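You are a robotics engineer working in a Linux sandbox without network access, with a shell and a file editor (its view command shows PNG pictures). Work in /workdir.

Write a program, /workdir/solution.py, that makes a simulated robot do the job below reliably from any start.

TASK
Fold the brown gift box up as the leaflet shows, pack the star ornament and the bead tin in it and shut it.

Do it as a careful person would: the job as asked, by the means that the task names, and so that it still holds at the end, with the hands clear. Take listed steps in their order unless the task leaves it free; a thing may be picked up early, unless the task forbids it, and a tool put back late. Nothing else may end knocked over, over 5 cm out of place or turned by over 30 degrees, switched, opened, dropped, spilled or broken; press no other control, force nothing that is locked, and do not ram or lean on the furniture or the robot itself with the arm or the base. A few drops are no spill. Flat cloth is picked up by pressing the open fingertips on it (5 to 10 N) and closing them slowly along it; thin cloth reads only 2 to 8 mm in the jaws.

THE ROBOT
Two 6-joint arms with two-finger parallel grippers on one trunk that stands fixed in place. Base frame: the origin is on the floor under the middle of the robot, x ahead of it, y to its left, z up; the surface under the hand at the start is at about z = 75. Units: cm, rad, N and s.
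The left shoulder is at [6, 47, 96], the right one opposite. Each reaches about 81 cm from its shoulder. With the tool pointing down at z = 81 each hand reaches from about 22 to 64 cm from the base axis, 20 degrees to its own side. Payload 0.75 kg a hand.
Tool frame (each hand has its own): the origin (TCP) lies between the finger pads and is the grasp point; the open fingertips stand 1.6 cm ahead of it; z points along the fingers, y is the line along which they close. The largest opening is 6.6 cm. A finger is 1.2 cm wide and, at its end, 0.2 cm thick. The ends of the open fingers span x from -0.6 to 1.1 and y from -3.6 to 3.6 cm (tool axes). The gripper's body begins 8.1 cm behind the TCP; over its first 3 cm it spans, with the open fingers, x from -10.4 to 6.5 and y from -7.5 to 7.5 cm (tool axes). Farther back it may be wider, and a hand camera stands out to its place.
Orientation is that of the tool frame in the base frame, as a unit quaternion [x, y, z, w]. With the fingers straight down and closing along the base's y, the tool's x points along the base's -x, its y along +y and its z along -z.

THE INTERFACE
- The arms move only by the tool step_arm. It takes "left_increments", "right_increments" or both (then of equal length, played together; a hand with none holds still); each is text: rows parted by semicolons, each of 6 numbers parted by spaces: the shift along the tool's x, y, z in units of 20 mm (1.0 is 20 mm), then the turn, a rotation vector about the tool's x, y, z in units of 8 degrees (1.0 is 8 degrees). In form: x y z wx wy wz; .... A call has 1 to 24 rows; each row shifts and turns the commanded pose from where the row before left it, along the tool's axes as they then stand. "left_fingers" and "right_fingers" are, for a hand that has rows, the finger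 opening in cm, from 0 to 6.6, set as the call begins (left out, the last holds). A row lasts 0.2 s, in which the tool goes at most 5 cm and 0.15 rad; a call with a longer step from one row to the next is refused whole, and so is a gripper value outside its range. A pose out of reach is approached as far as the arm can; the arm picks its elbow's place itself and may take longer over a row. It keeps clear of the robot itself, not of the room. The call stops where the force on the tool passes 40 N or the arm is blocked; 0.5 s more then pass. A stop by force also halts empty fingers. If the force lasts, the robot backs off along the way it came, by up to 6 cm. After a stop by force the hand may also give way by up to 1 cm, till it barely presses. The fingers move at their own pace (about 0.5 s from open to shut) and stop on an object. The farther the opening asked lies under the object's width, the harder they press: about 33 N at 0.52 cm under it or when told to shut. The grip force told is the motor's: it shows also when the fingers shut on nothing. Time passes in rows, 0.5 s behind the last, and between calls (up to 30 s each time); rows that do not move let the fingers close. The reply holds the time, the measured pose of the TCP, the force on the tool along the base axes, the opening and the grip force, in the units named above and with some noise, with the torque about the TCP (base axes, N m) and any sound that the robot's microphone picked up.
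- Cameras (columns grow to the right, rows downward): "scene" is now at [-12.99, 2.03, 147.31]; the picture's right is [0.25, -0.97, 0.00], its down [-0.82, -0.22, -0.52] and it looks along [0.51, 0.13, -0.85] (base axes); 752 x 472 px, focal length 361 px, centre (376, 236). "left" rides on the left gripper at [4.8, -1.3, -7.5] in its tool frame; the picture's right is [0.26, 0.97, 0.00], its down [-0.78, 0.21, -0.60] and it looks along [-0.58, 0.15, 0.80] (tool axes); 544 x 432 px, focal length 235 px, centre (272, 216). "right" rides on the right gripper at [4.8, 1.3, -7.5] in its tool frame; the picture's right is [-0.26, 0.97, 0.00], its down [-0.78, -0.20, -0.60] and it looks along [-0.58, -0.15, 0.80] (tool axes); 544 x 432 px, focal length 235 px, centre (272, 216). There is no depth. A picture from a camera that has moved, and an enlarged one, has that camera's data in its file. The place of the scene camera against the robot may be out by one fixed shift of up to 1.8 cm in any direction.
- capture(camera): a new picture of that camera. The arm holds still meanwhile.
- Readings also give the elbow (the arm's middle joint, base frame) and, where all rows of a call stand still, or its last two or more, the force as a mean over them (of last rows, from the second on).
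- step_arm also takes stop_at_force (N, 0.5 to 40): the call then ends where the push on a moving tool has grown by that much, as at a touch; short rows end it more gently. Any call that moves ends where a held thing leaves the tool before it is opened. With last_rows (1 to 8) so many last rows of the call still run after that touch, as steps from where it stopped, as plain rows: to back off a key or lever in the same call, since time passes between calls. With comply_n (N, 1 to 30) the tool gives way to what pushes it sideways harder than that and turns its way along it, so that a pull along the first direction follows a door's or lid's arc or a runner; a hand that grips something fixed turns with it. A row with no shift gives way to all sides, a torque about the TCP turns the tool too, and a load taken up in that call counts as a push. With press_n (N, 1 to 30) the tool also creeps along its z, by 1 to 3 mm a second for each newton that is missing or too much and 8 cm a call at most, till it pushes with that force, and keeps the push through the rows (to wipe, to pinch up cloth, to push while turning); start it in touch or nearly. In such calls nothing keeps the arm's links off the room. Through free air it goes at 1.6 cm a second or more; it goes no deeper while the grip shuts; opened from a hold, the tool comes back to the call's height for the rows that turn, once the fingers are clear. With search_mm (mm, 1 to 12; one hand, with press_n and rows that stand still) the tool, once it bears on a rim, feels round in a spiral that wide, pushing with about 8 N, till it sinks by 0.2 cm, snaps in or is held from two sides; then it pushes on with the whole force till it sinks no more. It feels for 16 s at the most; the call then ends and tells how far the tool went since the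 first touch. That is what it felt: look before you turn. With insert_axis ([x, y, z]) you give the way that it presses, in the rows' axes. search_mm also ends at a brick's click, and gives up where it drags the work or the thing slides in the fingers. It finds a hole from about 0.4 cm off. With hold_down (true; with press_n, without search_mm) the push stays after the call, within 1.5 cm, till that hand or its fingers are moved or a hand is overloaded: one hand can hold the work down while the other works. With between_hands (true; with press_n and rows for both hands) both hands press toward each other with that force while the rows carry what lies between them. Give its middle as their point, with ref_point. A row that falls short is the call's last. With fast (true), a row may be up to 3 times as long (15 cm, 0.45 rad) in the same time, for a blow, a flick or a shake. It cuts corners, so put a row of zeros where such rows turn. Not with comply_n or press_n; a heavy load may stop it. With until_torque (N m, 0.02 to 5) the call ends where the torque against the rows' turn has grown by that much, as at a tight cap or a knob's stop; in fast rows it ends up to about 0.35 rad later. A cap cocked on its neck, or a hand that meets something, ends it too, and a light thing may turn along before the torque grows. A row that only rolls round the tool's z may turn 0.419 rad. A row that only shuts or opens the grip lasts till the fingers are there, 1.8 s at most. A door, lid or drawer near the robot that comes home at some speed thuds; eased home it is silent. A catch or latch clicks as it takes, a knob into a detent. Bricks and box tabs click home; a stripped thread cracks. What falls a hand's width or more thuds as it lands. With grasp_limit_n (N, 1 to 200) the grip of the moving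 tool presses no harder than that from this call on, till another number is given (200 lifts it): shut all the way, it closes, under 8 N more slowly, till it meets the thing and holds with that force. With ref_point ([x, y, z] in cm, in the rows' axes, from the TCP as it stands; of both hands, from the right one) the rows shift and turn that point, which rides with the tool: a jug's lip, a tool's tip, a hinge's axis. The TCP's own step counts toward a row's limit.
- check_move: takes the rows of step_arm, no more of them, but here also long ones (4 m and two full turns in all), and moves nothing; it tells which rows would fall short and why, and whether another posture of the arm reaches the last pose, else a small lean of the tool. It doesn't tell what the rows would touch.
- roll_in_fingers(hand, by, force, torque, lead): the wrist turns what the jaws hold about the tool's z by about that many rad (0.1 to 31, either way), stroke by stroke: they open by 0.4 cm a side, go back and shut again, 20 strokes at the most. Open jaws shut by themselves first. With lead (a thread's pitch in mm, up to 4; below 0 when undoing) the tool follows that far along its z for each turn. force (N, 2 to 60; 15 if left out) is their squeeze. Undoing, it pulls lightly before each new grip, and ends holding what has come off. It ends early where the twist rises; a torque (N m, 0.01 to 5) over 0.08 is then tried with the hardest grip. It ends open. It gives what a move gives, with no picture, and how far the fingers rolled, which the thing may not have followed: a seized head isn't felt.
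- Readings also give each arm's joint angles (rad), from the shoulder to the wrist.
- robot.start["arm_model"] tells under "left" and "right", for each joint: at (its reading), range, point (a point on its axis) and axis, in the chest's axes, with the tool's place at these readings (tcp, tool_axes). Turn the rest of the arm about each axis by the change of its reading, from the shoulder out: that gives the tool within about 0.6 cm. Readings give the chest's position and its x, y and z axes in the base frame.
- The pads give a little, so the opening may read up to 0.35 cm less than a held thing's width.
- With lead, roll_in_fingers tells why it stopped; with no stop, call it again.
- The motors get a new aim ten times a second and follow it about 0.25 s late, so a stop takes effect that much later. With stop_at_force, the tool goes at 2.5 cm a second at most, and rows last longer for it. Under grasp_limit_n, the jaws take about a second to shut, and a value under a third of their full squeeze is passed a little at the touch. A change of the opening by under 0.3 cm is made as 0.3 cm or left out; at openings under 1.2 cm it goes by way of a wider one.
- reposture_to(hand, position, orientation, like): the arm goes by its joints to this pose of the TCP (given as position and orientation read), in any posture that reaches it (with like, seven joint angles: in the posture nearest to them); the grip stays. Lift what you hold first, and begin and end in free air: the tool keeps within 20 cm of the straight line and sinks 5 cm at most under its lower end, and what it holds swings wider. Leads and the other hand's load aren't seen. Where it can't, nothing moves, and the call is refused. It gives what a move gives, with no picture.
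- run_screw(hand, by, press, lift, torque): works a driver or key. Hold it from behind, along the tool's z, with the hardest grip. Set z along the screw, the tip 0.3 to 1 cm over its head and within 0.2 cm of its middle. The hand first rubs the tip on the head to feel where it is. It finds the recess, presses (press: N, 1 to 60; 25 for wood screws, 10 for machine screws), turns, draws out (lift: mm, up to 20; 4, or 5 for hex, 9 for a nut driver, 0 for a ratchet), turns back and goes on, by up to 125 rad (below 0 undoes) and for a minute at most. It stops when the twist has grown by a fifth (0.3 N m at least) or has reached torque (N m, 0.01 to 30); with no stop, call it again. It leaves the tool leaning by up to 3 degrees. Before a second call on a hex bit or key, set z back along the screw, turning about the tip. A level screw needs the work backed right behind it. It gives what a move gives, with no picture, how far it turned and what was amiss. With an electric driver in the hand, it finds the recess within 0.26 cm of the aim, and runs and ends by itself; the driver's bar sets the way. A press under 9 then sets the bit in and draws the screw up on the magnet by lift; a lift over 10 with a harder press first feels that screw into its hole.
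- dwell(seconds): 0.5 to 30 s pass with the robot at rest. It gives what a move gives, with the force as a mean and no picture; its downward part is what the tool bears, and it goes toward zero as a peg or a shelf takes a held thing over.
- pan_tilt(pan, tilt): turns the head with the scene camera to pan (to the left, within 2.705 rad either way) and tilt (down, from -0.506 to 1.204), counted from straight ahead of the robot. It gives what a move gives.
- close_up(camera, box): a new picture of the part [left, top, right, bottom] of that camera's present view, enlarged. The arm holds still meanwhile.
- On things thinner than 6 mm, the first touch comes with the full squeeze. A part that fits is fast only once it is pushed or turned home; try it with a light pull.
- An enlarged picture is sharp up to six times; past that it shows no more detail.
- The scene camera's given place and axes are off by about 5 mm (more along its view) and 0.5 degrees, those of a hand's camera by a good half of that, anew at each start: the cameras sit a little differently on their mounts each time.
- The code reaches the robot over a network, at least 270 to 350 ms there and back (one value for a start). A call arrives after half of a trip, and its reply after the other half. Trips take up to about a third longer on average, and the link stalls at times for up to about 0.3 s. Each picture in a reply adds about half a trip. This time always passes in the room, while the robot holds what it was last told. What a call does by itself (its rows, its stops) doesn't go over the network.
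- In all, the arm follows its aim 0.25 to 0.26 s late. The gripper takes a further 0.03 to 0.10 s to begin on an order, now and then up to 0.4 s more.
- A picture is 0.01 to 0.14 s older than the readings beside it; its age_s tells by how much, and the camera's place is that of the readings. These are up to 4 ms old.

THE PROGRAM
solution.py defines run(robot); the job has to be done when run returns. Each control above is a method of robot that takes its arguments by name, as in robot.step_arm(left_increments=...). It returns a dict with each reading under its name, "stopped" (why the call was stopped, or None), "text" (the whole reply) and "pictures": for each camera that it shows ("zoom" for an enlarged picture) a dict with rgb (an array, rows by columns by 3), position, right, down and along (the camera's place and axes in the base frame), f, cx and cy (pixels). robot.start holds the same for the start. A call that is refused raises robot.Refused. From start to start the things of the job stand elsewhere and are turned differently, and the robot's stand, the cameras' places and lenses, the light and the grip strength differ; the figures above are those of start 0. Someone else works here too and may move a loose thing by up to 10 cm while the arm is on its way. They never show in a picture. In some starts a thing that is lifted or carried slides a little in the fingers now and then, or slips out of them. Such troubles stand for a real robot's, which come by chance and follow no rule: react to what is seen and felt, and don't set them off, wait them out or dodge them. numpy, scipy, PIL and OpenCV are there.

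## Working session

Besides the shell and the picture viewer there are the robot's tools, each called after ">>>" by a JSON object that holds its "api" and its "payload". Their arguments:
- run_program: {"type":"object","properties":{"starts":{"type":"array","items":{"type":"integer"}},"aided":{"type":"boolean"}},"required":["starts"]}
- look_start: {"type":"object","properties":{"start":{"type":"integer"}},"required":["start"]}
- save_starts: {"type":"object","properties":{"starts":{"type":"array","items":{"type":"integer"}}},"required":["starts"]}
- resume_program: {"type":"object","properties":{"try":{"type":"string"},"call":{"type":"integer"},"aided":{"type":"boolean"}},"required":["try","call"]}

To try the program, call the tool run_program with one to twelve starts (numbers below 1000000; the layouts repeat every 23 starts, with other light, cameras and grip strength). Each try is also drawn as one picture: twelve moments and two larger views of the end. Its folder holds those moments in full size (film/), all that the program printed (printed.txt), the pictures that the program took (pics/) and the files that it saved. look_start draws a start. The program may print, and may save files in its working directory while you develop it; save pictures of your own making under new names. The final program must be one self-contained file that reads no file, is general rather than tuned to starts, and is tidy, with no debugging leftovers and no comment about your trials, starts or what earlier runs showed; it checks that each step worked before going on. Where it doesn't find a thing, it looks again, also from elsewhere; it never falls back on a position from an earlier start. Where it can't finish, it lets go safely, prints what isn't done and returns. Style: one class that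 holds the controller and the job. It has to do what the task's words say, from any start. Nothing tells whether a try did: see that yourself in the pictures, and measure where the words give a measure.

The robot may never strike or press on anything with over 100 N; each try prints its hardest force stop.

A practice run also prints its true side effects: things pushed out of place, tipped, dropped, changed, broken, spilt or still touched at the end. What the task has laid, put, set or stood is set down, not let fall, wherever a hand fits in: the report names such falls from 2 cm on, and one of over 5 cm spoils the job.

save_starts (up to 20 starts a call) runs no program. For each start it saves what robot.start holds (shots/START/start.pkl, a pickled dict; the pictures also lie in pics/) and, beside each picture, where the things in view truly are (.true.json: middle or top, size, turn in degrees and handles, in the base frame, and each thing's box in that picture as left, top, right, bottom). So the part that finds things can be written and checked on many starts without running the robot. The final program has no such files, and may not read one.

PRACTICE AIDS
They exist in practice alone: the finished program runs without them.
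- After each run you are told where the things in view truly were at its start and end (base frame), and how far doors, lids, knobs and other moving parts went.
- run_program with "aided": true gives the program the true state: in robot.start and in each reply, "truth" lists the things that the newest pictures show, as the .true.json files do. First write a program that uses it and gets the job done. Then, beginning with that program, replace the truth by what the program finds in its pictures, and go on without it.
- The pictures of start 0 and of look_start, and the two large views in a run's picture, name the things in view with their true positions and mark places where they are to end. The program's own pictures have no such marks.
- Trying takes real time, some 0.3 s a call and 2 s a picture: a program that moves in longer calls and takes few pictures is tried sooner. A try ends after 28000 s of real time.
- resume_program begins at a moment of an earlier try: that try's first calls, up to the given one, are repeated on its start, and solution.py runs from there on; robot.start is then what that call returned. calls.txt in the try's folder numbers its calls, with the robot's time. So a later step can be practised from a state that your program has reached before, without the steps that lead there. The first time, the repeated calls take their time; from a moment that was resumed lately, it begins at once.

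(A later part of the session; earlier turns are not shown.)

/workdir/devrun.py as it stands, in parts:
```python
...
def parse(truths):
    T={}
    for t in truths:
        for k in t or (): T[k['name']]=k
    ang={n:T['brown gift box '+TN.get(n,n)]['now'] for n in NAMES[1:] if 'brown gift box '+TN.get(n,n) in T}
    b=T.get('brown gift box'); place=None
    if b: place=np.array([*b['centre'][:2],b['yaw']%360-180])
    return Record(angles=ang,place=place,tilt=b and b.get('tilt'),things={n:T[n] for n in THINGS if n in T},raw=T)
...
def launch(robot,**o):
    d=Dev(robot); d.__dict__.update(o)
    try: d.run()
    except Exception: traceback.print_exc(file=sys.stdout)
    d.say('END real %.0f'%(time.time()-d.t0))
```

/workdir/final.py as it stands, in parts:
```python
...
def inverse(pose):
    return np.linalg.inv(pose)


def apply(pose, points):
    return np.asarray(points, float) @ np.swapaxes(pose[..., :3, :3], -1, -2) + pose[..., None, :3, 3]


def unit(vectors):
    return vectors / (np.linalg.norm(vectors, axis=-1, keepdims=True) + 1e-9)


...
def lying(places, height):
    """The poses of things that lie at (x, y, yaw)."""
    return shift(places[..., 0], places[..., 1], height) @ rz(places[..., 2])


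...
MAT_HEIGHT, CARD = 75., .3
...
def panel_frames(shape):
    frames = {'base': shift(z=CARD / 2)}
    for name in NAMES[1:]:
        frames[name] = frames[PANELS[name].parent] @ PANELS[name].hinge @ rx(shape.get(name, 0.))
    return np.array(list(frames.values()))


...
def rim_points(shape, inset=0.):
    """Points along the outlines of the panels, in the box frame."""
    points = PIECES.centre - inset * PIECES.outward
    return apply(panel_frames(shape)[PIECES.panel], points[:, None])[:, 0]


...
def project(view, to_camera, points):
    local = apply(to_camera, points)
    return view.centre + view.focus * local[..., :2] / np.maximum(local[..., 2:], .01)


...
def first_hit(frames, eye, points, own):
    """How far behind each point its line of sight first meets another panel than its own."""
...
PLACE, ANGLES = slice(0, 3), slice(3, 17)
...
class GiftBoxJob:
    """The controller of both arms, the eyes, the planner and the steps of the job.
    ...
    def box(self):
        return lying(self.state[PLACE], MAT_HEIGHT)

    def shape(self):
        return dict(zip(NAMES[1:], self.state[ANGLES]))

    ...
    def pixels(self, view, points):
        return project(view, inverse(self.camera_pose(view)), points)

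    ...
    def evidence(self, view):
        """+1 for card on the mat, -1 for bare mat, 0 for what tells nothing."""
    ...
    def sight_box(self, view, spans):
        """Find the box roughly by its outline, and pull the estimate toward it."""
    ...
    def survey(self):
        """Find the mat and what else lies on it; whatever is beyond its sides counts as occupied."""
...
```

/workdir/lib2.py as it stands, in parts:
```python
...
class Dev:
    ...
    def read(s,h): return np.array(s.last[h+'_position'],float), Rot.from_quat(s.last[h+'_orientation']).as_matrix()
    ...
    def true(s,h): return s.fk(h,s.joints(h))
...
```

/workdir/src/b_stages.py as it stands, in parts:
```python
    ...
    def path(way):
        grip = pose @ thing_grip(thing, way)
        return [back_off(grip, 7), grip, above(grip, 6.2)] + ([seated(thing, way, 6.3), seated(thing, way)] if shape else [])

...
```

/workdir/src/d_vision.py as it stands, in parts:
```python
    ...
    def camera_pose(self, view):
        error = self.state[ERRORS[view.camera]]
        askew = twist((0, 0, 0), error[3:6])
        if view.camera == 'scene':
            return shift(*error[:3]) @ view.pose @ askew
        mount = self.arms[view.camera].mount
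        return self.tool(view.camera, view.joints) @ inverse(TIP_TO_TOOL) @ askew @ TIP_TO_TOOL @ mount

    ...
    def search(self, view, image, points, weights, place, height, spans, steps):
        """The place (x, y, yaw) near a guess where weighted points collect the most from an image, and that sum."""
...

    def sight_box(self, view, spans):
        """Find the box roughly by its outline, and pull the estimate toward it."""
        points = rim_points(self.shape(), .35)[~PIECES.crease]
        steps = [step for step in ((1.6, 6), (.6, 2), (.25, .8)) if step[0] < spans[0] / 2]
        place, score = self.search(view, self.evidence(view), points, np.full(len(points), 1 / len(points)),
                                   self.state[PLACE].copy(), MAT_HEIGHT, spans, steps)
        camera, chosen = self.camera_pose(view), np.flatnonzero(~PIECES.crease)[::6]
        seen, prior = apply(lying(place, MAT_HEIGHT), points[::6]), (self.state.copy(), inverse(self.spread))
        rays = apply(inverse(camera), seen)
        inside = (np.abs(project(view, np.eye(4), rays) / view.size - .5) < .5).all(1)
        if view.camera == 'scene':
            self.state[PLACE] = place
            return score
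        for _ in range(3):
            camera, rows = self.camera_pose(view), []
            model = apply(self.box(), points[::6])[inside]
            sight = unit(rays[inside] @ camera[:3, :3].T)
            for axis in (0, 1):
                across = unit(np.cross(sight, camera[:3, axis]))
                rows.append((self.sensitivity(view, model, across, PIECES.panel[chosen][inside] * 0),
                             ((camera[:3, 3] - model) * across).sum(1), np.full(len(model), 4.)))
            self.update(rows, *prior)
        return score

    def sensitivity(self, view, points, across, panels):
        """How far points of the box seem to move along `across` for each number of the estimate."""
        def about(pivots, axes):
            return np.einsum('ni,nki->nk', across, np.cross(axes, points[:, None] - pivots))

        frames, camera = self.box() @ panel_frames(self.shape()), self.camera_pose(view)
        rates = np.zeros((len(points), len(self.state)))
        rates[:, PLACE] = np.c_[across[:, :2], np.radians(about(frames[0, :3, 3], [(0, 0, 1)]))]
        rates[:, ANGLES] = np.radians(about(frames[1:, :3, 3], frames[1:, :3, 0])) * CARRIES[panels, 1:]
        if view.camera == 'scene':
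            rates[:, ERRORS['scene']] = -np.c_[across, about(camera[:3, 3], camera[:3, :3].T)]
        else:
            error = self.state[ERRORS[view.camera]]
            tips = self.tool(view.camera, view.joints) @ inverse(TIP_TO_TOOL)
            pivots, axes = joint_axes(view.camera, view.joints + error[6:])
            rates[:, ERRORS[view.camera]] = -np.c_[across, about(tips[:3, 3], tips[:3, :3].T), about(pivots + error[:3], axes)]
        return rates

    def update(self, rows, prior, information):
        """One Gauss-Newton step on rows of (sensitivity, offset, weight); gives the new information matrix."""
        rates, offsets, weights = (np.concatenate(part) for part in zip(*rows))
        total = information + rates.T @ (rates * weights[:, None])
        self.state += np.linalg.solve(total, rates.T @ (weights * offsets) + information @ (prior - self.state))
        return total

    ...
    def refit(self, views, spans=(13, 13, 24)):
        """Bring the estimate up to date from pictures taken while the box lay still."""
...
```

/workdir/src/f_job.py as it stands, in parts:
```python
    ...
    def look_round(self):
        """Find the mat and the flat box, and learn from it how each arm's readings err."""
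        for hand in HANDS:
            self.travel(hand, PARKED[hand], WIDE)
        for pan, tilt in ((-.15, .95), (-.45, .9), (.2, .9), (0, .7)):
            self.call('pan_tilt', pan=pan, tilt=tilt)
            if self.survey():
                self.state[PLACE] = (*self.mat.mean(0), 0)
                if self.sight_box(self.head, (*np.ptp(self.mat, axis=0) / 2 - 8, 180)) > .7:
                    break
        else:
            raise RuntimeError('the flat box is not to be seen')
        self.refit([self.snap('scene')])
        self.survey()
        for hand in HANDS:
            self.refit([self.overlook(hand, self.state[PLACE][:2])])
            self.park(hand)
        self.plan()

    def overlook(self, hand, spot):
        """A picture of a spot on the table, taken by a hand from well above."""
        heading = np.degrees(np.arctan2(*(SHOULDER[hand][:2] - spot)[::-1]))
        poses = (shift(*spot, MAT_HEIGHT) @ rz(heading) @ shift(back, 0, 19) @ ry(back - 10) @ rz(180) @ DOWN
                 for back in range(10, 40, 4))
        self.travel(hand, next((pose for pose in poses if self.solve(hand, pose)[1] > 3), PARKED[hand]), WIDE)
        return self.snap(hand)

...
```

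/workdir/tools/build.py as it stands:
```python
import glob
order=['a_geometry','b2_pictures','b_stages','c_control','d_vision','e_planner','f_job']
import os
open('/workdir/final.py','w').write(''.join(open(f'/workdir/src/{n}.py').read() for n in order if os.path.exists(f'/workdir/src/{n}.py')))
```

View /workdir/runs/057_start0/pics/005_scene.png

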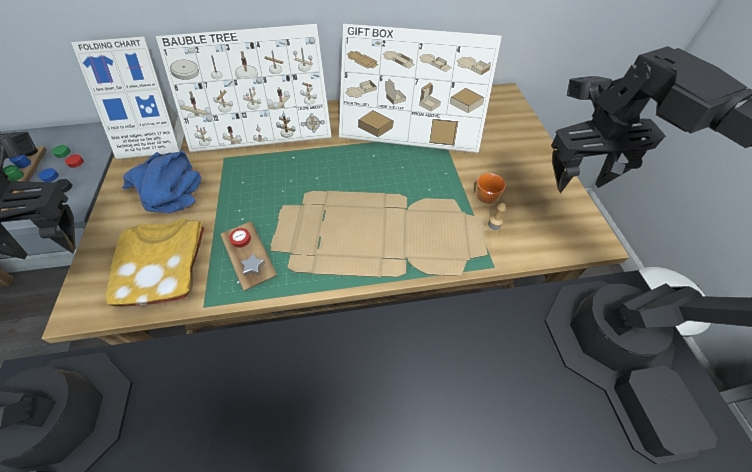

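```bash
cd /workdir && cat runs/057_start0/pics/005_scene.json; echo; cat runs/057_start0/calls.txt | cut -c1-200
```

```text
{"position": [-12.27, -1.26, 147.89], "right": [-0.1485, -0.9889, 0.0], "down": [-0.8041, 0.1208, -0.5821], "along": [0.5756, -0.0864, -0.8131], "f": 361.1, "cx": 376.0, "cy": 236.0, "age_s": 0.082}
1 3.6 s step_arm
2 8.5 s step_arm
3 10.2 s pan_tilt
4 10.5 s capture
5 12.4 s pan_tilt
6 12.7 s capture
7 15.2 s pan_tilt
8 15.5 s capture
9 17.6 s pan_tilt
10 17.9 s capture
```

```bash
cd /workdir && cat > tools/t1.py <<'EOF'
import sys,json,pickle; sys.path.insert(0,'/workdir')
from devrun import *
from PIL import Image
def pic(p):
    d=json.load(open(p+'.json')); d['rgb']=np.array(Image.open(p+'.png').convert('RGB')); return d
class R:
    Refused=KeyError
    def __init__(s,start,p): s.start=start; s.p=p
    def capture(s,camera): return dict(pictures={'scene':s.p})
start=pickle.load(open('shots/0/start.pkl','rb'))
j=GiftBoxJob(R(start,pic('runs/057_start0/pics/005_scene')))
print(j.survey(),j.mat)
j.state[PLACE]=(*j.mat.mean(0),0)
t=time.time();print(j.sight_box(j.head,(*np.ptp(j.mat,axis=0)/2-8,180)),j.state[PLACE],time.time()-t)
e=j.evidence(j.head); im=cv2.cvtColor(((e+1)*127).astype(np.uint8),cv2.COLOR_GRAY2BGR); im=cv2.resize(im,None,fx=2,fy=2)
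for p in j.pixels(j.head,apply(j.box(),rim_points(j.shape(),.35))): cv2.circle(im,tuple(int(v) for v in 2*p+.5),1,(0,0,255),-1)
cv2.imwrite('m.png',im[200:700,300:1200])
T=json.load(open('shots/0/pics/000_scene.true.json')) if os.path.exists('shots/0/pics/000_scene.true.json') else None
print(parse([T]).place if T else os.listdir('shots/0'))
EOF
python tools/t1.py
```

```text
True [[ 26.5 -34.5]
 [ 73.5  30.5]]
0.6206483896696853 [ 32.5 -16.5 154. ] 0.290621280670166Traceback (most recent call last):
  File "/workdir/tools/t1.py", line 19, in <module>
    print(parse([T]).place if T else os.listdir('shots/0'))
          ~~~~~^^^^^
  File "/workdir/devrun.py", line 10, in parse
    for k in t or (): T[k['name']]=k
                        ~^^^^^^^^
TypeError: string indices must be integers, not 'str'
```

View /workdir/m.png

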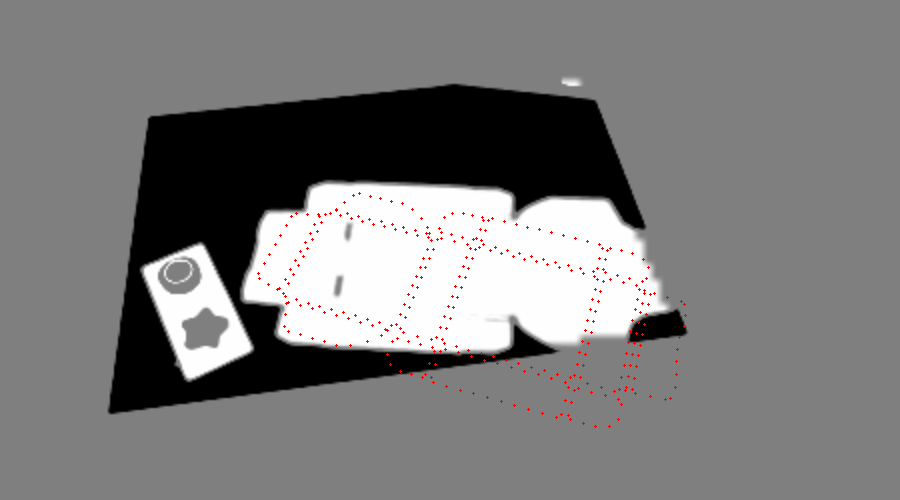

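```bash
cd /workdir && python - <<'EOF'
import re
p='src/d_vision.py'; s=open(p).read()
a=s.index("    def sight_box("); b=s.index("    def sensitivity(")
s=s[:a]+'''    def sight_box(self, view, spans):
        """Find the box roughly by its silhouette and pull the estimate toward it; tells how well it matched."""
        shape, camera = self.shape(), self.camera_pose(view)
        bare = np.isinf(first_hit(panel_frames(shape), (inverse(self.box()) @ camera)[:3, 3], rim_points(shape, -.5), -1))
        points = np.vstack([rim_points(shape, inset)[bare] for inset in (.5, -.5)])
        steps = [step for step in ((1.6, 6), (.6, 2), (.25, .8)) if step[0] < spans[0] / 2]
        place, score = self.search(view, self.evidence(view), points, np.repeat((1, -1), bare.sum()) / len(points),
                                   self.state[PLACE].copy(), MAT_HEIGHT, spans, steps)
        if view.camera == 'scene':
            self.state[PLACE] = place
            return score
        rays, prior = apply(inverse(camera) @ lying(place, MAT_HEIGHT), points), (self.state.copy(), inverse(self.spread))
        inside = (np.abs(project(view, np.eye(4), rays) / view.size - .5) < .5).all(1)
        for _ in range(3):
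            camera, model = self.camera_pose(view), apply(self.box(), points[inside])
            ways = [unit(np.cross(rays[inside] @ camera[:3, :3].T, camera[:3, axis])) for axis in (0, 1)]
            self.update([(self.sensitivity(view, model, across, 0), ((camera[:3, 3] - model) * across).sum(1), np.ones(len(model)))
                         for across in ways], *prior)
        return score

'''+s[b:]
open(p,'w').write(s)
p='src/f_job.py'; s=open(p).read()
s=s.replace("""            self.refit([self.overlook(hand, self.state[PLACE][:2])])
""","""            view = self.overlook(hand, self.state[PLACE][:2])
            for spans in ((6, 6, 12), (1.5, 1.5, 4)):
                self.sight_box(view, spans)
            self.refit([view])
""").replace("180)) > .7:","180)) > .5:")
open(p,'w').write(s)
p='tools/t1.py'; s=open(p).read()
s=s[:s.index("T=json")]+"print(open('shots/0/pics/000_scene.true.json').read()[:600])\n"
open(p,'w').write(s)
EOF
python tools/build.py; python tools/t1.py
```

```text
True [[ 26.5 -34.5]
 [ 73.5  30.5]]
0.6856880837765502 [ 41.8  -3.2 -11.2] 0.3405721187591553
{"time_s": 0.0, "things": [{"name": "brown gift box", "centre": [42.7, -3.7, 75.1], "size": [15.3, 16.3, 0.3], "yaw": 168.0, "tilt": 0, "foot_top_z": [75.0, 75.3], "box": [411, 177, 496, 247]}, {"name": "star ornament", "centre": [35.1, 19.8, 76.4], "size": [5.5, 5.2, 1.7], "yaw": -58.0, "tilt": 0, "foot_top_z": [75.6, 77.3], "box": [342, 201, 364, 222]}, {"name": "brown gift box inside", "top": [42.7, -3.9, 75.3], "size": [12.6, 12.6], "yaw": 168.0}, {"name": "bead tin", "centre": [43.7, 23.2, 76.4], "size": [4.8, 4.8, 1.7], "yaw": -68.0, "tilt": 0, "foot_top_z": [75.6, 77.3], "box": [340, 17
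```

View /workdir/m.png

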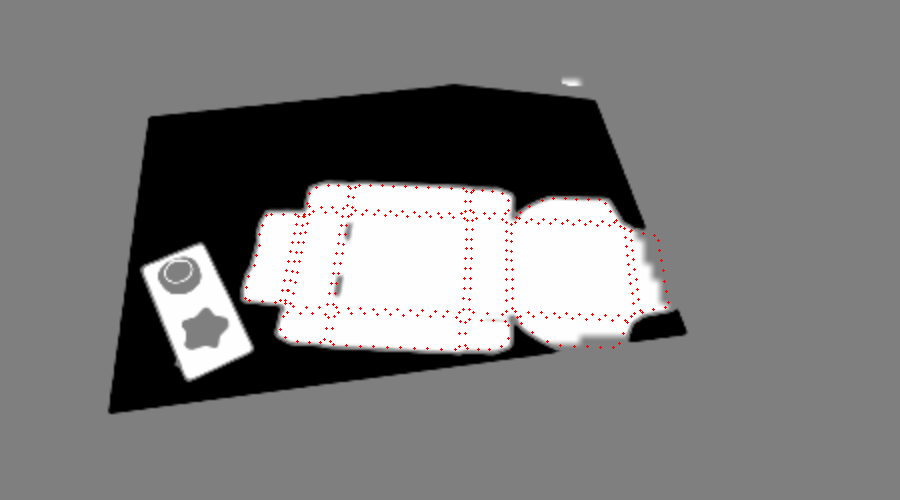

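```bash
cd /workdir && cat > solution.py <<'EOF'
import sys; sys.path.insert(0,'/workdir')
from devrun import launch
def run(robot):
    launch(robot,STOP='right back ear')
EOF
```

```text
(no output)
```

>>> {"api": "run_program", "payload": {"starts": [0], "aided": true}}

```text
start 0: the program ran to its end; ended at 272 s after 105 calls; force stops 0; side effects: none; picture: runs/058_start0/film.png
truly, at the start (base frame, cm): brown gift box middle [42.7, -3.7, 75.1], turned 168.0 degrees; star ornament middle [35.1, 19.8, 76.4], turned -58.0 degrees; brown gift box inside top [42.7, -3.9, 75.3], turned 168.0 degrees; bead tin middle [43.7, 23.2, 76.4], turned -68.0 degrees; brown gift box right back ear middle [30.6, -12.1, 75.1], turned to 0.0 degrees (shut 90.0, open 0.0); ornament board middle [39.5, 21.5, 75.3], turned -68.0 degrees; brown gift box right side middle [32.7, -1.6, 75.1], turned to -0.0 degrees (shut 90.0, open 0.0); brown gift box right front ear middle [35.0, 8.9, 75.1], turned to -0.0 degrees (shut 90.0, open 0.0); brown gift box back wall middle [40.5, -14.2, 75.1], turned to -0.0 degrees (shut 90.0, open 0.0); brown gift box inner wall middle [46.1, 12.4, 75.1], turned to 0.0 degrees (shut 90.0, open 0.0); brown gift box right lid wing middle [29.4, -22.6, 75.1], turned to 0.0 degrees (shut 90.0, open 0.0); brown gift box wall top middle [45.5, 9.6, 75.1], turned to -0.0 degrees (shut 90.0, open 0.0); brown gift box front wall middle [44.9, 6.8, 75.1], turned to -0.0 degrees (shut 90.0, open 0.0); folded yellow t-shirt middle [40.0, 41.5, 78.1], turned -89.0 degrees; brown gift box lid middle [38.4, -24.2, 75.1], turned to 0.0 degrees (shut 90.0, open 0.0); folded red t-shirt middle [41.0, 41.9, 76.0], turned -91.0 degrees
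truly, at the end (base frame, cm): brown gift box middle [41.7, -3.3, 75.2], turned 157.0 degrees; star ornament middle [35.1, 19.8, 76.4], turned -58.0 degrees; brown gift box inside top [41.7, -3.4, 75.3], turned 157.0 degrees; bead tin middle [43.7, 23.2, 76.4], turned -68.0 degrees; paint dabber middle [39.0, -39.5, 78.9], turned 90.0 degrees; folded yellow t-shirt middle [40.0, 41.5, 78.1], turned -89.0 degrees; brown gift box lid flap middle [29.7, -31.5, 75.1], turned to -0.0 degrees (shut 90.0, open 0.0); folded red t-shirt middle [41.0, 41.9, 76.0], turned -91.0 degrees; brown gift box lid middle [33.5, -22.5, 75.1], turned to 0.1 degrees (shut 90.0, open 0.0); orange beaker middle [49.0, -41.0, 77.3], turned 90.0 degrees; brown gift box left lid wing middle [41.8, -26.4, 75.2], turned to 1.0 degrees (shut 90.0, open 0.0); brown gift box right lid wing middle [25.0, -19.3, 75.2], turned to 1.2 degrees (shut 90.0, open 0.0); ornament board middle [39.5, 21.5, 75.3], turned -68.0 degrees; brown gift box left back ear middle [45.1, -16.3, 77.7], turned to -1.3 degrees (shut 90.0, open 0.0); brown gift box right back ear middle [30.0, -9.9, 77.6], turned to -0.2 degrees (shut 90.0, open 0.0); brown gift box back wall middle [37.5, -13.1, 75.2], turned to -0.2 degrees (shut 90.0, open 0.0)
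truly, parts that move: brown gift box right back ear turns from 90 (shut) to 0 (open) degrees: 0 at the start, -0.2 to 0.1 on the way, -0.2 at the end; brown gift box right side turns from 90 (shut) to 0 (open) degrees: -0 at the start, -0 to 133.6 on the way, 76.9 at the end; brown gift box right front ear turns from 90 (shut) to 0 (open) degrees: -0 at the start, -0.4 to -0 on the way, -0.4 at the end; brown gift box back wall turns from 90 (shut) to 0 (open) degrees: -0 at the start, -1.2 to 0.5 on the way, -0.2 at the end; brown gift box inner wall turns from 90 (shut) to 0 (open) degrees: 0 at the start, 0 to 0 on the way, -0 at the end; brown gift box right lid wing turns from 90 (shut) to 0 (open) degrees: 0 at the start, 0 to 1.2 on the way, 1.2 at the end; brown gift box wall top turns from 90 (shut) to 0 (open) degrees: -0 at the start, -0 to -0 on the way, -0 at the end; brown gift box front wall turns from 90 (shut) to 0 (open) degrees: -0 at the start, -0 to 0.8 on the way, 0.8 at the end
[5 10s] fit 1 s 0s true [ 42.7  -3.7 -12. ] perr [-1.1  0.4  0.3]  |  REPAIRED
[8 17s] fit 2 l 0s true [ 42.7  -3.7 -12. ] perr [-0.2  0.8 -1.7]  |  REPAIRED
[11 27s] fit 3 r 0s true [ 42.7  -3.7 -12. ] perr [ 0.2 -0.6  0.9]  | 
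[12 32s] GOAL fold the right side up lack 77 real 34
[12 32s] BEGIN pinch right side [ 42.9  -4.3 -11.1] cost 0.6 ['right -6 0 0']
[25 82s] fit 5 sr 0s true [ 42.6  -3.5 -12. ] perr [ 0. -0. -0.]  | Rs=20(-2)
[25 82s] GOAL fold the right side up lack 59 real 53
[25 82s] BEGIN pinch right side [ 42.6  -3.5 -12. ] cost 0.6 ['right -6 0 0']
[37 112s] fit 7 sr 0s true [ 42.6  -3.5 -12. ] perr [ 0.   0.1 -0.1]  | Rs=34(-2)
[37 112s] GOAL fold the right side up lack 45 real 68
[37 112s] BEGIN pinch right side [ 42.6  -3.4 -12.1] cost 1.2 ['right -6 0 0']
[47 132s] haul right [ 42.6  -3.4 -12.1] -> [ 41.5  -3.5 -22.5]
[51 148s] haul right [ 41.5  -3.5 -22.5] -> [ 41.5  -3.5 -22.5]
[55 156s] fit 9 sr 0s true [ 41.3  -3.7 -22. ] perr [-0.   0.  -0.4]  | Rs=78(-1)
[55 156s] GOAL fold the left side up lack 76 real 94
[55 156s] BEGIN pinch left side [ 41.3  -3.7 -22.4] cost 0.6 ['right 6 0 180']
[69 188s] fit 11 sr 0s true [ 41.1  -3.8 -23. ] perr [-0.  0.  0.]  | Ls=20(-1)
[69 188s] GOAL fold the left side up lack 58 real 109
[69 188s] BEGIN pinch left side [ 41.1  -3.8 -23. ] cost 0.6 ['right 6 0 180']
[83 220s] fit 13 sr 0s true [ 40.9  -3.8 -24. ] perr [-0.   0.   0.3]  | Ls=33(+0)
[83 220s] GOAL fold the left side up lack 44 real 126
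[83 220s] BEGIN pinch left side [ 40.9  -3.8 -23.7] cost 1.0 ['right 3 0 180']
[96 245s] haul right [ 40.9  -3.8 -23.7] -> [ 41.5  -3.5 -22.5]
[100 261s] haul right [ 41.5  -3.5 -22.5] -> [ 41.5  -3.5 -22.5]
[105 271s] fit 15 sr 0s true [ 41.7  -3.3 -23. ] perr [-0.   0.  -0.1]  | Ls=79(+1)
Not done: fold the right back ear in; fold the left back ear in; loosen the inner wall; fold the right front ear in; fold the left front ear in; fold the front up and roll it in; fold the right back ear clear of the back; fold the left back ear clear of the back; fold the back up; fold the right wing in; fold the left wing in; fold the flap in; pack the star ornament; pack the bead tin; shut the lid
[105 271s] END real 157
```

```bash
cd /workdir && cat > solution.py <<'EOF'
import sys; sys.path.insert(0,'/workdir')
from devrun import launch
def run(robot):
    launch(robot,REPAIR=False,TRIES=5)
EOF
```

```text
(no output)
```

>>> {"api": "run_program", "payload": {"starts": [0], "aided": true}}

```text
start 0: the program ran to its end; ended at 841 s after 375 calls; force stops 0; side effects: none; picture: runs/059_start0/film.png
truly, at the start (base frame, cm): brown gift box middle [42.7, -3.7, 75.1], turned 168.0 degrees; star ornament middle [35.1, 19.8, 76.4], turned -58.0 degrees; brown gift box inside top [42.7, -3.9, 75.3], turned 168.0 degrees; bead tin middle [43.7, 23.2, 76.4], turned -68.0 degrees; brown gift box right back ear middle [30.6, -12.1, 75.1], turned to 0.0 degrees (shut 90.0, open 0.0); ornament board middle [39.5, 21.5, 75.3], turned -68.0 degrees; brown gift box right side middle [32.7, -1.6, 75.1], turned to -0.0 degrees (shut 90.0, open 0.0); brown gift box right front ear middle [35.0, 8.9, 75.1], turned to -0.0 degrees (shut 90.0, open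 0.0); brown gift box back wall middle [40.5, -14.2, 75.1], turned to -0.0 degrees (shut 90.0, open 0.0); brown gift box inner wall middle [46.1, 12.4, 75.1], turned to 0.0 degrees (shut 90.0, open 0.0); brown gift box right lid wing middle [29.4, -22.6, 75.1], turned to 0.0 degrees (shut 90.0, open 0.0); brown gift box wall top middle [45.5, 9.6, 75.1], turned to -0.0 degrees (shut 90.0, open 0.0); brown gift box front wall middle [44.9, 6.8, 75.1], turned to -0.0 degrees (shut 90.0, open 0.0); folded yellow t-shirt middle [40.0, 41.5, 78.1], turned -89.0 degrees; brown gift box lid middle [38.4, -24.2, 75.1], turned to 0.0 degrees (shut 90.0, open 0.0); folded red t-shirt middle [41.0, 41.9, 76.0], turned -91.0 degrees
truly, at the end (base frame, cm): brown gift box middle [36.0, -2.4, 75.1], turned -173.0 degrees; star ornament middle [35.1, 19.7, 76.4], turned -58.0 degrees; brown gift box inside top [36.0, -2.6, 75.3], turned -173.0 degrees; bead tin middle [43.7, 23.2, 76.4], turned -68.0 degrees; paint dabber middle [39.0, -39.5, 78.9], turned 90.0 degrees; folded yellow t-shirt middle [40.0, 41.5, 78.1], turned -89.0 degrees; folded red t-shirt middle [41.0, 41.9, 76.0], turned -91.0 degrees; brown gift box lid flap middle [39.7, -32.8, 75.2], turned to 0.2 degrees (shut 90.0, open 0.0); brown gift box right lid wing middle [29.5, -24.6, 75.2], turned to 1.0 degrees (shut 90.0, open 0.0); orange beaker middle [49.0, -41.0, 77.3], turned 90.0 degrees; brown gift box lid middle [38.5, -23.2, 75.1], turned to -0.0 degrees (shut 90.0, open 0.0); ornament board middle [39.5, 21.5, 75.3], turned -68.0 degrees; brown gift box right back ear middle [31.7, -10.9, 78.2], turned to 86.9 degrees (shut 90.0, open 0.0); brown gift box inner wall middle [34.7, 8.6, 82.0], turned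 to 59.7 degrees (shut 90.0, open 0.0); brown gift box left lid wing middle [47.7, -22.4, 75.2], turned to 0.7 degrees (shut 90.0, open 0.0); brown gift box wall top middle [34.6, 9.2, 79.3], turned to -1.1 degrees (shut 90.0, open 0.0)
truly, parts that move: brown gift box right back ear turns from 90 (shut) to 0 (open) degrees: 0 at the start, -0.9 to 148 on the way, 86.9 at the end; brown gift box right side turns from 90 (shut) to 0 (open) degrees: -0 at the start, -0 to 134.8 on the way, 78.8 at the end; brown gift box right front ear turns from 90 (shut) to 0 (open) degrees: -0 at the start, -0.9 to 145.9 on the way, 85.5 at the end; brown gift box back wall turns from 90 (shut) to 0 (open) degrees: -0 at the start, -1.3 to 5.6 on the way, 0 at the end; brown gift box inner wall turns from 90 (shut) to 0 (open) degrees: 0 at the start, 0 to 132.4 on the way, 59.7 at the end; brown gift box right lid wing turns from 90 (shut) to 0 (open) degrees: 0 at the start, 0 to 1.3 on the way, 1 at the end; brown gift box wall top turns from 90 (shut) to 0 (open) degrees: -0 at the start, -4.2 to 15.2 on the way, -1.1 at the end; brown gift box front wall turns from 90 (shut) to 0 (open) degrees: -0 at the start, -1.8 to 88.6 on the way, 49.9 at the end
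 'right 0 0 4 270 45 0']
[293 680s] fit 39 slr 1s true [35.5 -1.6  9. ] perr [0.1 0.1 0. ]  | front=46(-4) inner=44(+7) Rw=1(+3) Ls=78(+3) Lw=1(-3)
[293 680s] GOAL fold the front up and roll it in lack 20 real 389
[293 680s] BEGIN push [35.6 -1.5  9. ] cost 1.8 ['left -4 0 0', 'right 0 0 4 270 45 0']
[296 686s] fit 40 sr 0s true [35.5 -1.6  9. ] perr [ 0.1  0.1 -0. ]  | front=46(-5) inner=44(+9) Rw=1(+3) Ls=78(+3)
[301 696s] fit 41 l 0s true [35.6 -1.6  9. ] perr [-0.   0.2  0.2]  | front=46(-4) inner=44(+8)
[314 725s] fit 42 slr 1s true [35.6 -1.6  9. ] perr [0.  0.1 0.1]  | front=49(-0) inner=44(+8) Rw=1(+3)
[314 725s] GOAL fold the front up and roll it in lack 20 real 411
[314 725s] BEGIN roll [35.6 -1.5  9.1] cost 1.3 ['left 5 0 0', 'right 0 180', 'right -6 7.65 4 225 45 0']
[317 732s] fit 43 sr 0s true [35.6 -1.6  9. ] perr [0.  0.1 0.1]  | inner=44(+7) Rw=1(+3) Lw=1(-3)
[329 751s] fit 44 l 0s true [35.4 -1.6  9. ] perr [ 0.2  0.1 -0.1]  | inner=44(+5) Rs=91(-1) Rb=91(-3) Ls=92(+2) Lb=90(-4)
[337 767s] TEXT stopped in row 3 (left hand): the held thing left the tool; the commanded pose is now the measured one
Trying to fold the front up and roll it in: stopped in row 3 (left hand): the held thing left the tool; the commanded pose is now the measured one.
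[344 782s] fit 45 slr 2s true [35.4 -1.6  9. ] perr [0.1 0.  0. ]  | front=52(-8) top=3(+48) inner=76(-47) Rs=79(+3) Rw=1(+4) Ls=79(+12)
[344 782s] GOAL fold the front up and roll it in lack 20 real 443
[344 782s] BEGIN roll [35.5 -1.6  9. ] cost 1.3 ['left 5 10 0', 'right 0 0', 'right -6 7.65 4 225 45 0']
[347 789s] fit 46 sr 0s true [35.4 -1.7  9. ] perr [0.1 0.1 0. ]  | front=50(-6) inner=71(-41) Ls=79(+10)
[357 806s] fit 47 l 0s true [35.5 -1.6  9. ] perr [ 0.3 -0.5 -0.3]  | front=50(-6) inner=71(-40) Rs=86(-3) Ls=89(+4)
[368 826s] TEXT stopped in row 2 (left hand): the held thing left the tool; the commanded pose is now the measured one
Trying to fold the front up and roll it in: stopped in row 2 (left hand): the held thing left the tool; the commanded pose is now the measured one.
[375 840s] fit 48 slr 1s true [36.  -2.4  7. ] perr [ 0.1  0.1 -0.5]  | front=56(-13) top=-1(+68) inner=60(+58) Rw=1(+4) Ls=79(+4)
Not done: fold the front up and roll it in; fold the right back ear clear of the back; fold the left back ear clear of the back; fold the back up; fold the right wing in; fold the left wing in; fold the flap in; pack the star ornament; pack the bead tin; shut the lid
[375 840s] END real 474
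```

```bash
cd /workdir && cut -c1-230 runs/059_start0/printed.txt | head -90; ls runs/059_start0 | tr '\n' ' '
```

```text
[5 10s] fit 1 s 0s true [ 42.7  -3.7 -12. ] perr [-1.1  0.4  0.3]  | 
[8 17s] fit 2 l 0s true [ 42.7  -3.7 -12. ] perr [-0.4  0.2 -0.6]  | 
[11 27s] fit 3 r 0s true [ 42.7  -3.7 -12. ] perr [-0.2 -0.7  0. ]  | 
[12 32s] GOAL fold the right side up lack 77 real 37
[12 32s] BEGIN pinch right side [ 42.5  -4.4 -12. ] cost 0.6 ['right -6 0 0']
[23 82s] fit 5 sr 0s true [ 42.7  -3.7 -12. ] perr [ 0.2 -0.1  0.2]  | Rs=20(-2)
[23 82s] GOAL fold the right side up lack 59 real 57
[23 82s] BEGIN pinch right side [ 42.9  -3.8 -11.8] cost 0.6 ['right -6 0 0']
[36 112s] fit 7 sr 0s true [ 42.8  -3.6 -12. ] perr [ 0.2 -0.   0.2]  | Rs=33(-2)
[36 112s] GOAL fold the right side up lack 46 real 72
[36 112s] BEGIN pinch right side [ 43.   -3.6 -11.8] cost 1.2 ['right -6 0 0']
[47 135s] haul right [ 43.   -3.6 -11.9] -> [ 42.   -3.  -22.5]
[51 151s] haul right [ 42.   -3.  -22.5] -> [ 42.   -3.  -22.5]
[55 158s] fit 9 sr 0s true [ 41.5  -2.9 -23. ] perr [ 0.2 -0.1  0.2]  | Rs=78(-2)
[55 158s] GOAL fold the left side up lack 76 real 97
[55 158s] BEGIN pinch left side [ 41.7  -3.  -22.8] cost 0.6 ['right 6 0 180']
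[69 190s] fit 11 sr 0s true [ 41.4  -2.9 -23. ] perr [ 0.1 -0.   0. ]  | Rw=0(+3) Ls=21(-1)
[69 190s] GOAL fold the left side up lack 57 real 113
[69 190s] BEGIN pinch left side [ 41.5  -2.9 -23. ] cost 0.6 ['right 6 0 180']
[83 223s] fit 13 sr 0s true [ 41.2  -2.9 -24. ] perr [ 0.1 -0.   0.1]  | Rw=0(+3) Ls=34(-0)
[83 223s] GOAL fold the left side up lack 43 real 130
[83 223s] BEGIN pinch left side [ 41.3  -2.9 -23.9] cost 1.1 ['right 6 0 180']
[95 245s] haul right [ 41.3  -2.9 -23.9] -> [ 42.   -3.  -22.5]
[99 261s] haul right [ 42.   -3.  -22.5] -> [ 42.   -3.  -22.5]
[104 270s] fit 15 sr 0s true [ 42.   -2.9 -23. ] perr [ 0.1 -0.   0. ]  | Ls=78(+1)
[104 270s] GOAL fold the right back ear in lack 83 real 158
[104 270s] BEGIN ear right back ear [ 42.1  -2.9 -23. ] cost 0.5 ['right 0 0', 'left -4 17 4 90 0 0']
[127 324s] fit 18 slr 1s true [ 41.8  -2.9 -23. ] perr [-0.   0.2 -0.3]  | Rb=87(+1)
[127 324s] GOAL fold the left back ear in lack 81 real 194
[127 324s] BEGIN ear left back ear [ 41.8  -2.7 -23.3] cost 0.5 ['right 0 180', 'left -4 17 4 90 0 0']
[152 378s] fit 21 slr 1s true [ 41.7  -2.8 -24. ] perr [-0.2  0.2 -0. ]  | Rw=1(+3) Lb=86(+2)
[152 378s] GOAL loosen the inner wall lack 25 real 229
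[152 378s] BEGIN pinch inner [ 41.5  -2.6 -24. ] cost 0.9 ['left -1.2 -15 0']
[166 409s] fit 23 sl 0s true [ 41.8  -3.1 -24. ] perr [-0.   0.2 -0.6]  | inner=13(+4) Rw=1(+4) Lb=86(+3)
[166 409s] GOAL loosen the inner wall lack 9 real 246
[166 409s] BEGIN pinch inner [ 41.8  -2.9 -24.6] cost 0.9 ['left -1.2 -15 0']
[169 414s] fit 24 sl 0s true [ 41.8  -3.1 -24. ] perr [-0.   0.2 -0.6]  | Lb=86(+4)
[179 438s] fit 25 sl 0s true [ 41.8  -3.4 -25. ] perr [-0.1  0.2  0.1]  | inner=28(+3) Rw=1(+4) Lb=86(+4)
[179 438s] GOAL fold the right front ear in lack 83 real 261
[179 438s] BEGIN ear right front ear [ 41.7  -3.2 -24.9] cost 0.5 ['left 0 0', 'right 4 -22 4 315 45 0']
[182 443s] fit 26 sr 0s true [ 41.8  -3.4 -25. ] perr [-0.   0.2  0.2]  | Rw=1(+4) Lb=86(+5)
[189 456s] fit 27 l 0s true [ 41.8  -3.4 -25. ] perr [-0.2  0.   0.9]  | Rw=1(+4) Lb=86(+5)
[206 494s] fit 28 slr 1s true [ 41.8  -3.8 -26. ] perr [ 0.   0.2 -0. ]  | Rf=86(+1) Rw=1(+4) Lb=86(+5)
[206 494s] GOAL fold the left front ear in lack 83 real 288
[210 503s] fit 29 sr 0s true [ 41.8  -3.8 -26. ] perr [0.  0.2 0. ]  | Rw=1(+3) Lb=86(+3)
[214 514s] haul right [ 41.8  -3.6 -26. ] -> [44. -3. 30.]
[218 521s] fit 30 sr 0s true [43.7 -3.2 29. ] perr [0.  0.2 0.2]  | Rw=1(+3)
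[218 521s] BEGIN ear left front ear [43.7 -3.  29.2] cost 0.8 ['left 6 0', 'right -4 -15 4 270 0 0']
[221 526s] fit 31 sr 0s true [43.7 -3.2 29. ] perr [0.  0.2 0.3]  | Lb=86(+3)
[226 537s] fit 32 l 0s true [43.6 -3.2 29. ] perr [-0.   0.2 -0.2]  | Lb=86(+3)
[244 578s] fit 33 slr 1s true [43.6 -3.2 29. ] perr [0.1 0.1 0.2]  | Lf=86(+1)
[244 578s] GOAL fold the front up and roll it in lack 20 real 332
[245 578s] BEGIN curl [43.7 -3.1 29.2] cost 1.9 ['left 0 16 0']
[255 599s] haul left [43.7 -3.1 29.2] -> [36.  -1.5  7.5]
[258 606s] fit 35 r 0s true [35.8 -1.5  8. ] perr [ 0.  -0.   0.2]  | front=-0(-0) top=11(+4) inner=95(-7)
[271 633s] fit 36 slr 1s true [35.6 -1.5  9. ] perr [ 0.   0.1 -0. ]  | front=26(-0) top=3(+3) inner=51(-2) Rw=1(+3)
[271 633s] GOAL fold the front up and roll it in lack 20 real 368
[271 633s] BEGIN push [35.6 -1.4  9. ] cost 1.8 ['left -4 0 0', 'right 0 0 4 270 45 0']
[293 680s] fit 39 slr 1s true [35.5 -1.6  9. ] perr [0.1 0.1 0. ]  | front=46(-4) inner=44(+7) Rw=1(+3) Ls=78(+3) Lw=1(-3)
[293 680s] GOAL fold the front up and roll it in lack 20 real 389
[293 680s] BEGIN push [35.6 -1.5  9. ] cost 1.8 ['left -4 0 0', 'right 0 0 4 270 45 0']
[296 686s] fit 40 sr 0s true [35.5 -1.6  9. ] perr [ 0.1  0.1 -0. ]  | front=46(-5) inner=44(+9) Rw=1(+3) Ls=78(+3)
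[301 696s] fit 41 l 0s true [35.6 -1.6  9. ] perr [-0.   0.2  0.2]  | front=46(-4) inner=44(+8)
[314 725s] fit 42 slr 1s true [35.6 -1.6  9. ] perr [0.  0.1 0.1]  | front=49(-0) inner=44(+8) Rw=1(+3)
[314 725s] GOAL fold the front up and roll it in lack 20 real 411
[314 725s] BEGIN roll [35.6 -1.5  9.1] cost 1.3 ['left 5 0 0', 'right 0 180', 'right -6 7.65 4 225 45 0']
[317 732s] fit 43 sr 0s true [35.6 -1.6  9. ] perr [0.  0.1 0.1]  | inner=44(+7) Rw=1(+3) Lw=1(-3)
[329 751s] fit 44 l 0s true [35.4 -1.6  9. ] perr [ 0.2  0.1 -0.1]  | inner=44(+5) Rs=91(-1) Rb=91(-3) Ls=92(+2) Lb=90(-4)
[337 767s] TEXT stopped in row 3 (left hand): the held thing left the tool; the commanded pose is now the measured one
Trying to fold the front up and roll it in: stopped in row 3 (left hand): the held thing left the tool; the commanded pose is now the measured one.
[344 782s] fit 45 slr 2s true [35.4 -1.6  9. ] perr [0.1 0.  0. ]  | front=52(-8) top=3(+48) inner=76(-47) Rs=79(+3) Rw=1(+4) Ls=79(+12)
[344 782s] GOAL fold the front up and roll it in lack 20 real 443
[344 782s] BEGIN roll [35.5 -1.6  9. ] cost 1.3 ['left 5 10 0', 'right 0 0', 'right -6 7.65 4 225 45 0']
[347 789s] fit 46 sr 0s true [35.4 -1.7  9. ] perr [0.1 0.1 0. ]  | front=50(-6) inner=71(-41) Ls=79(+10)
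[357 806s] fit 47 l 0s true [35.5 -1.6  9. ] perr [ 0.3 -0.5 -0.3]  | front=50(-6) inner=71(-40) Rs=86(-3) Ls=89(+4)
[368 826s] TEXT stopped in row 2 (left hand): the held thing left the tool; the commanded pose is now the measured one
Trying to fold the front up and roll it in: stopped in row 2 (left hand): the held thing left the tool; the commanded pose is now the measured one.
[375 840s] fit 48 slr 1s true [36.  -2.4  7. ] perr [ 0.1  0.1 -0.5]  | front=56(-13) top=-1(+68) inner=60(+58) Rw=1(+4) Ls=79(+4)
Not done: fold the front up and roll it in; fold the right back ear clear of the back; fold the left back ear clear of the back; fold the back up; fold the right wing in; fold the left wing in; fold the flap in; pack the star orna
[375 840s] END real 474
calls.txt ck104.pkl ck12.pkl ck127.pkl ck152.pkl ck166.pkl ck179.pkl ck206.pkl ck23.pkl ck244.pkl ck271.pkl ck293.pkl ck314.pkl ck344.pkl ck36.pkl ck55.pkl ck69.pkl ck83.pkl film film.png fit001.pkl fit002.pkl fit003.pkl fit004.pkl fit005.pkl fit006.pkl fit007.pkl fit008.pkl fit009.pkl fit010.pkl fit011.pkl fit012.pkl fit013.pkl fit014.pkl fit015.pkl fit016.pkl fit017.pkl fit018.pkl fit019.pkl fit020.pkl fit021.pkl fit022.pkl fit023.pkl fit024.pkl fit025.pkl fit026.pkl fit027.pkl fit028.pkl fit029.pkl fit030.pkl fit031.pkl fit032.pkl fit033.pkl fit034.pkl fit035.pkl fit036.pkl fit037.pkl fit038.pkl fit039.pkl fit040.pkl fit041.pkl fit042.pkl fit043.pkl fit044.pkl fit045.pkl fit046.pkl fit047.pkl fit048.pkl pics printed.txt solution.py 
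```

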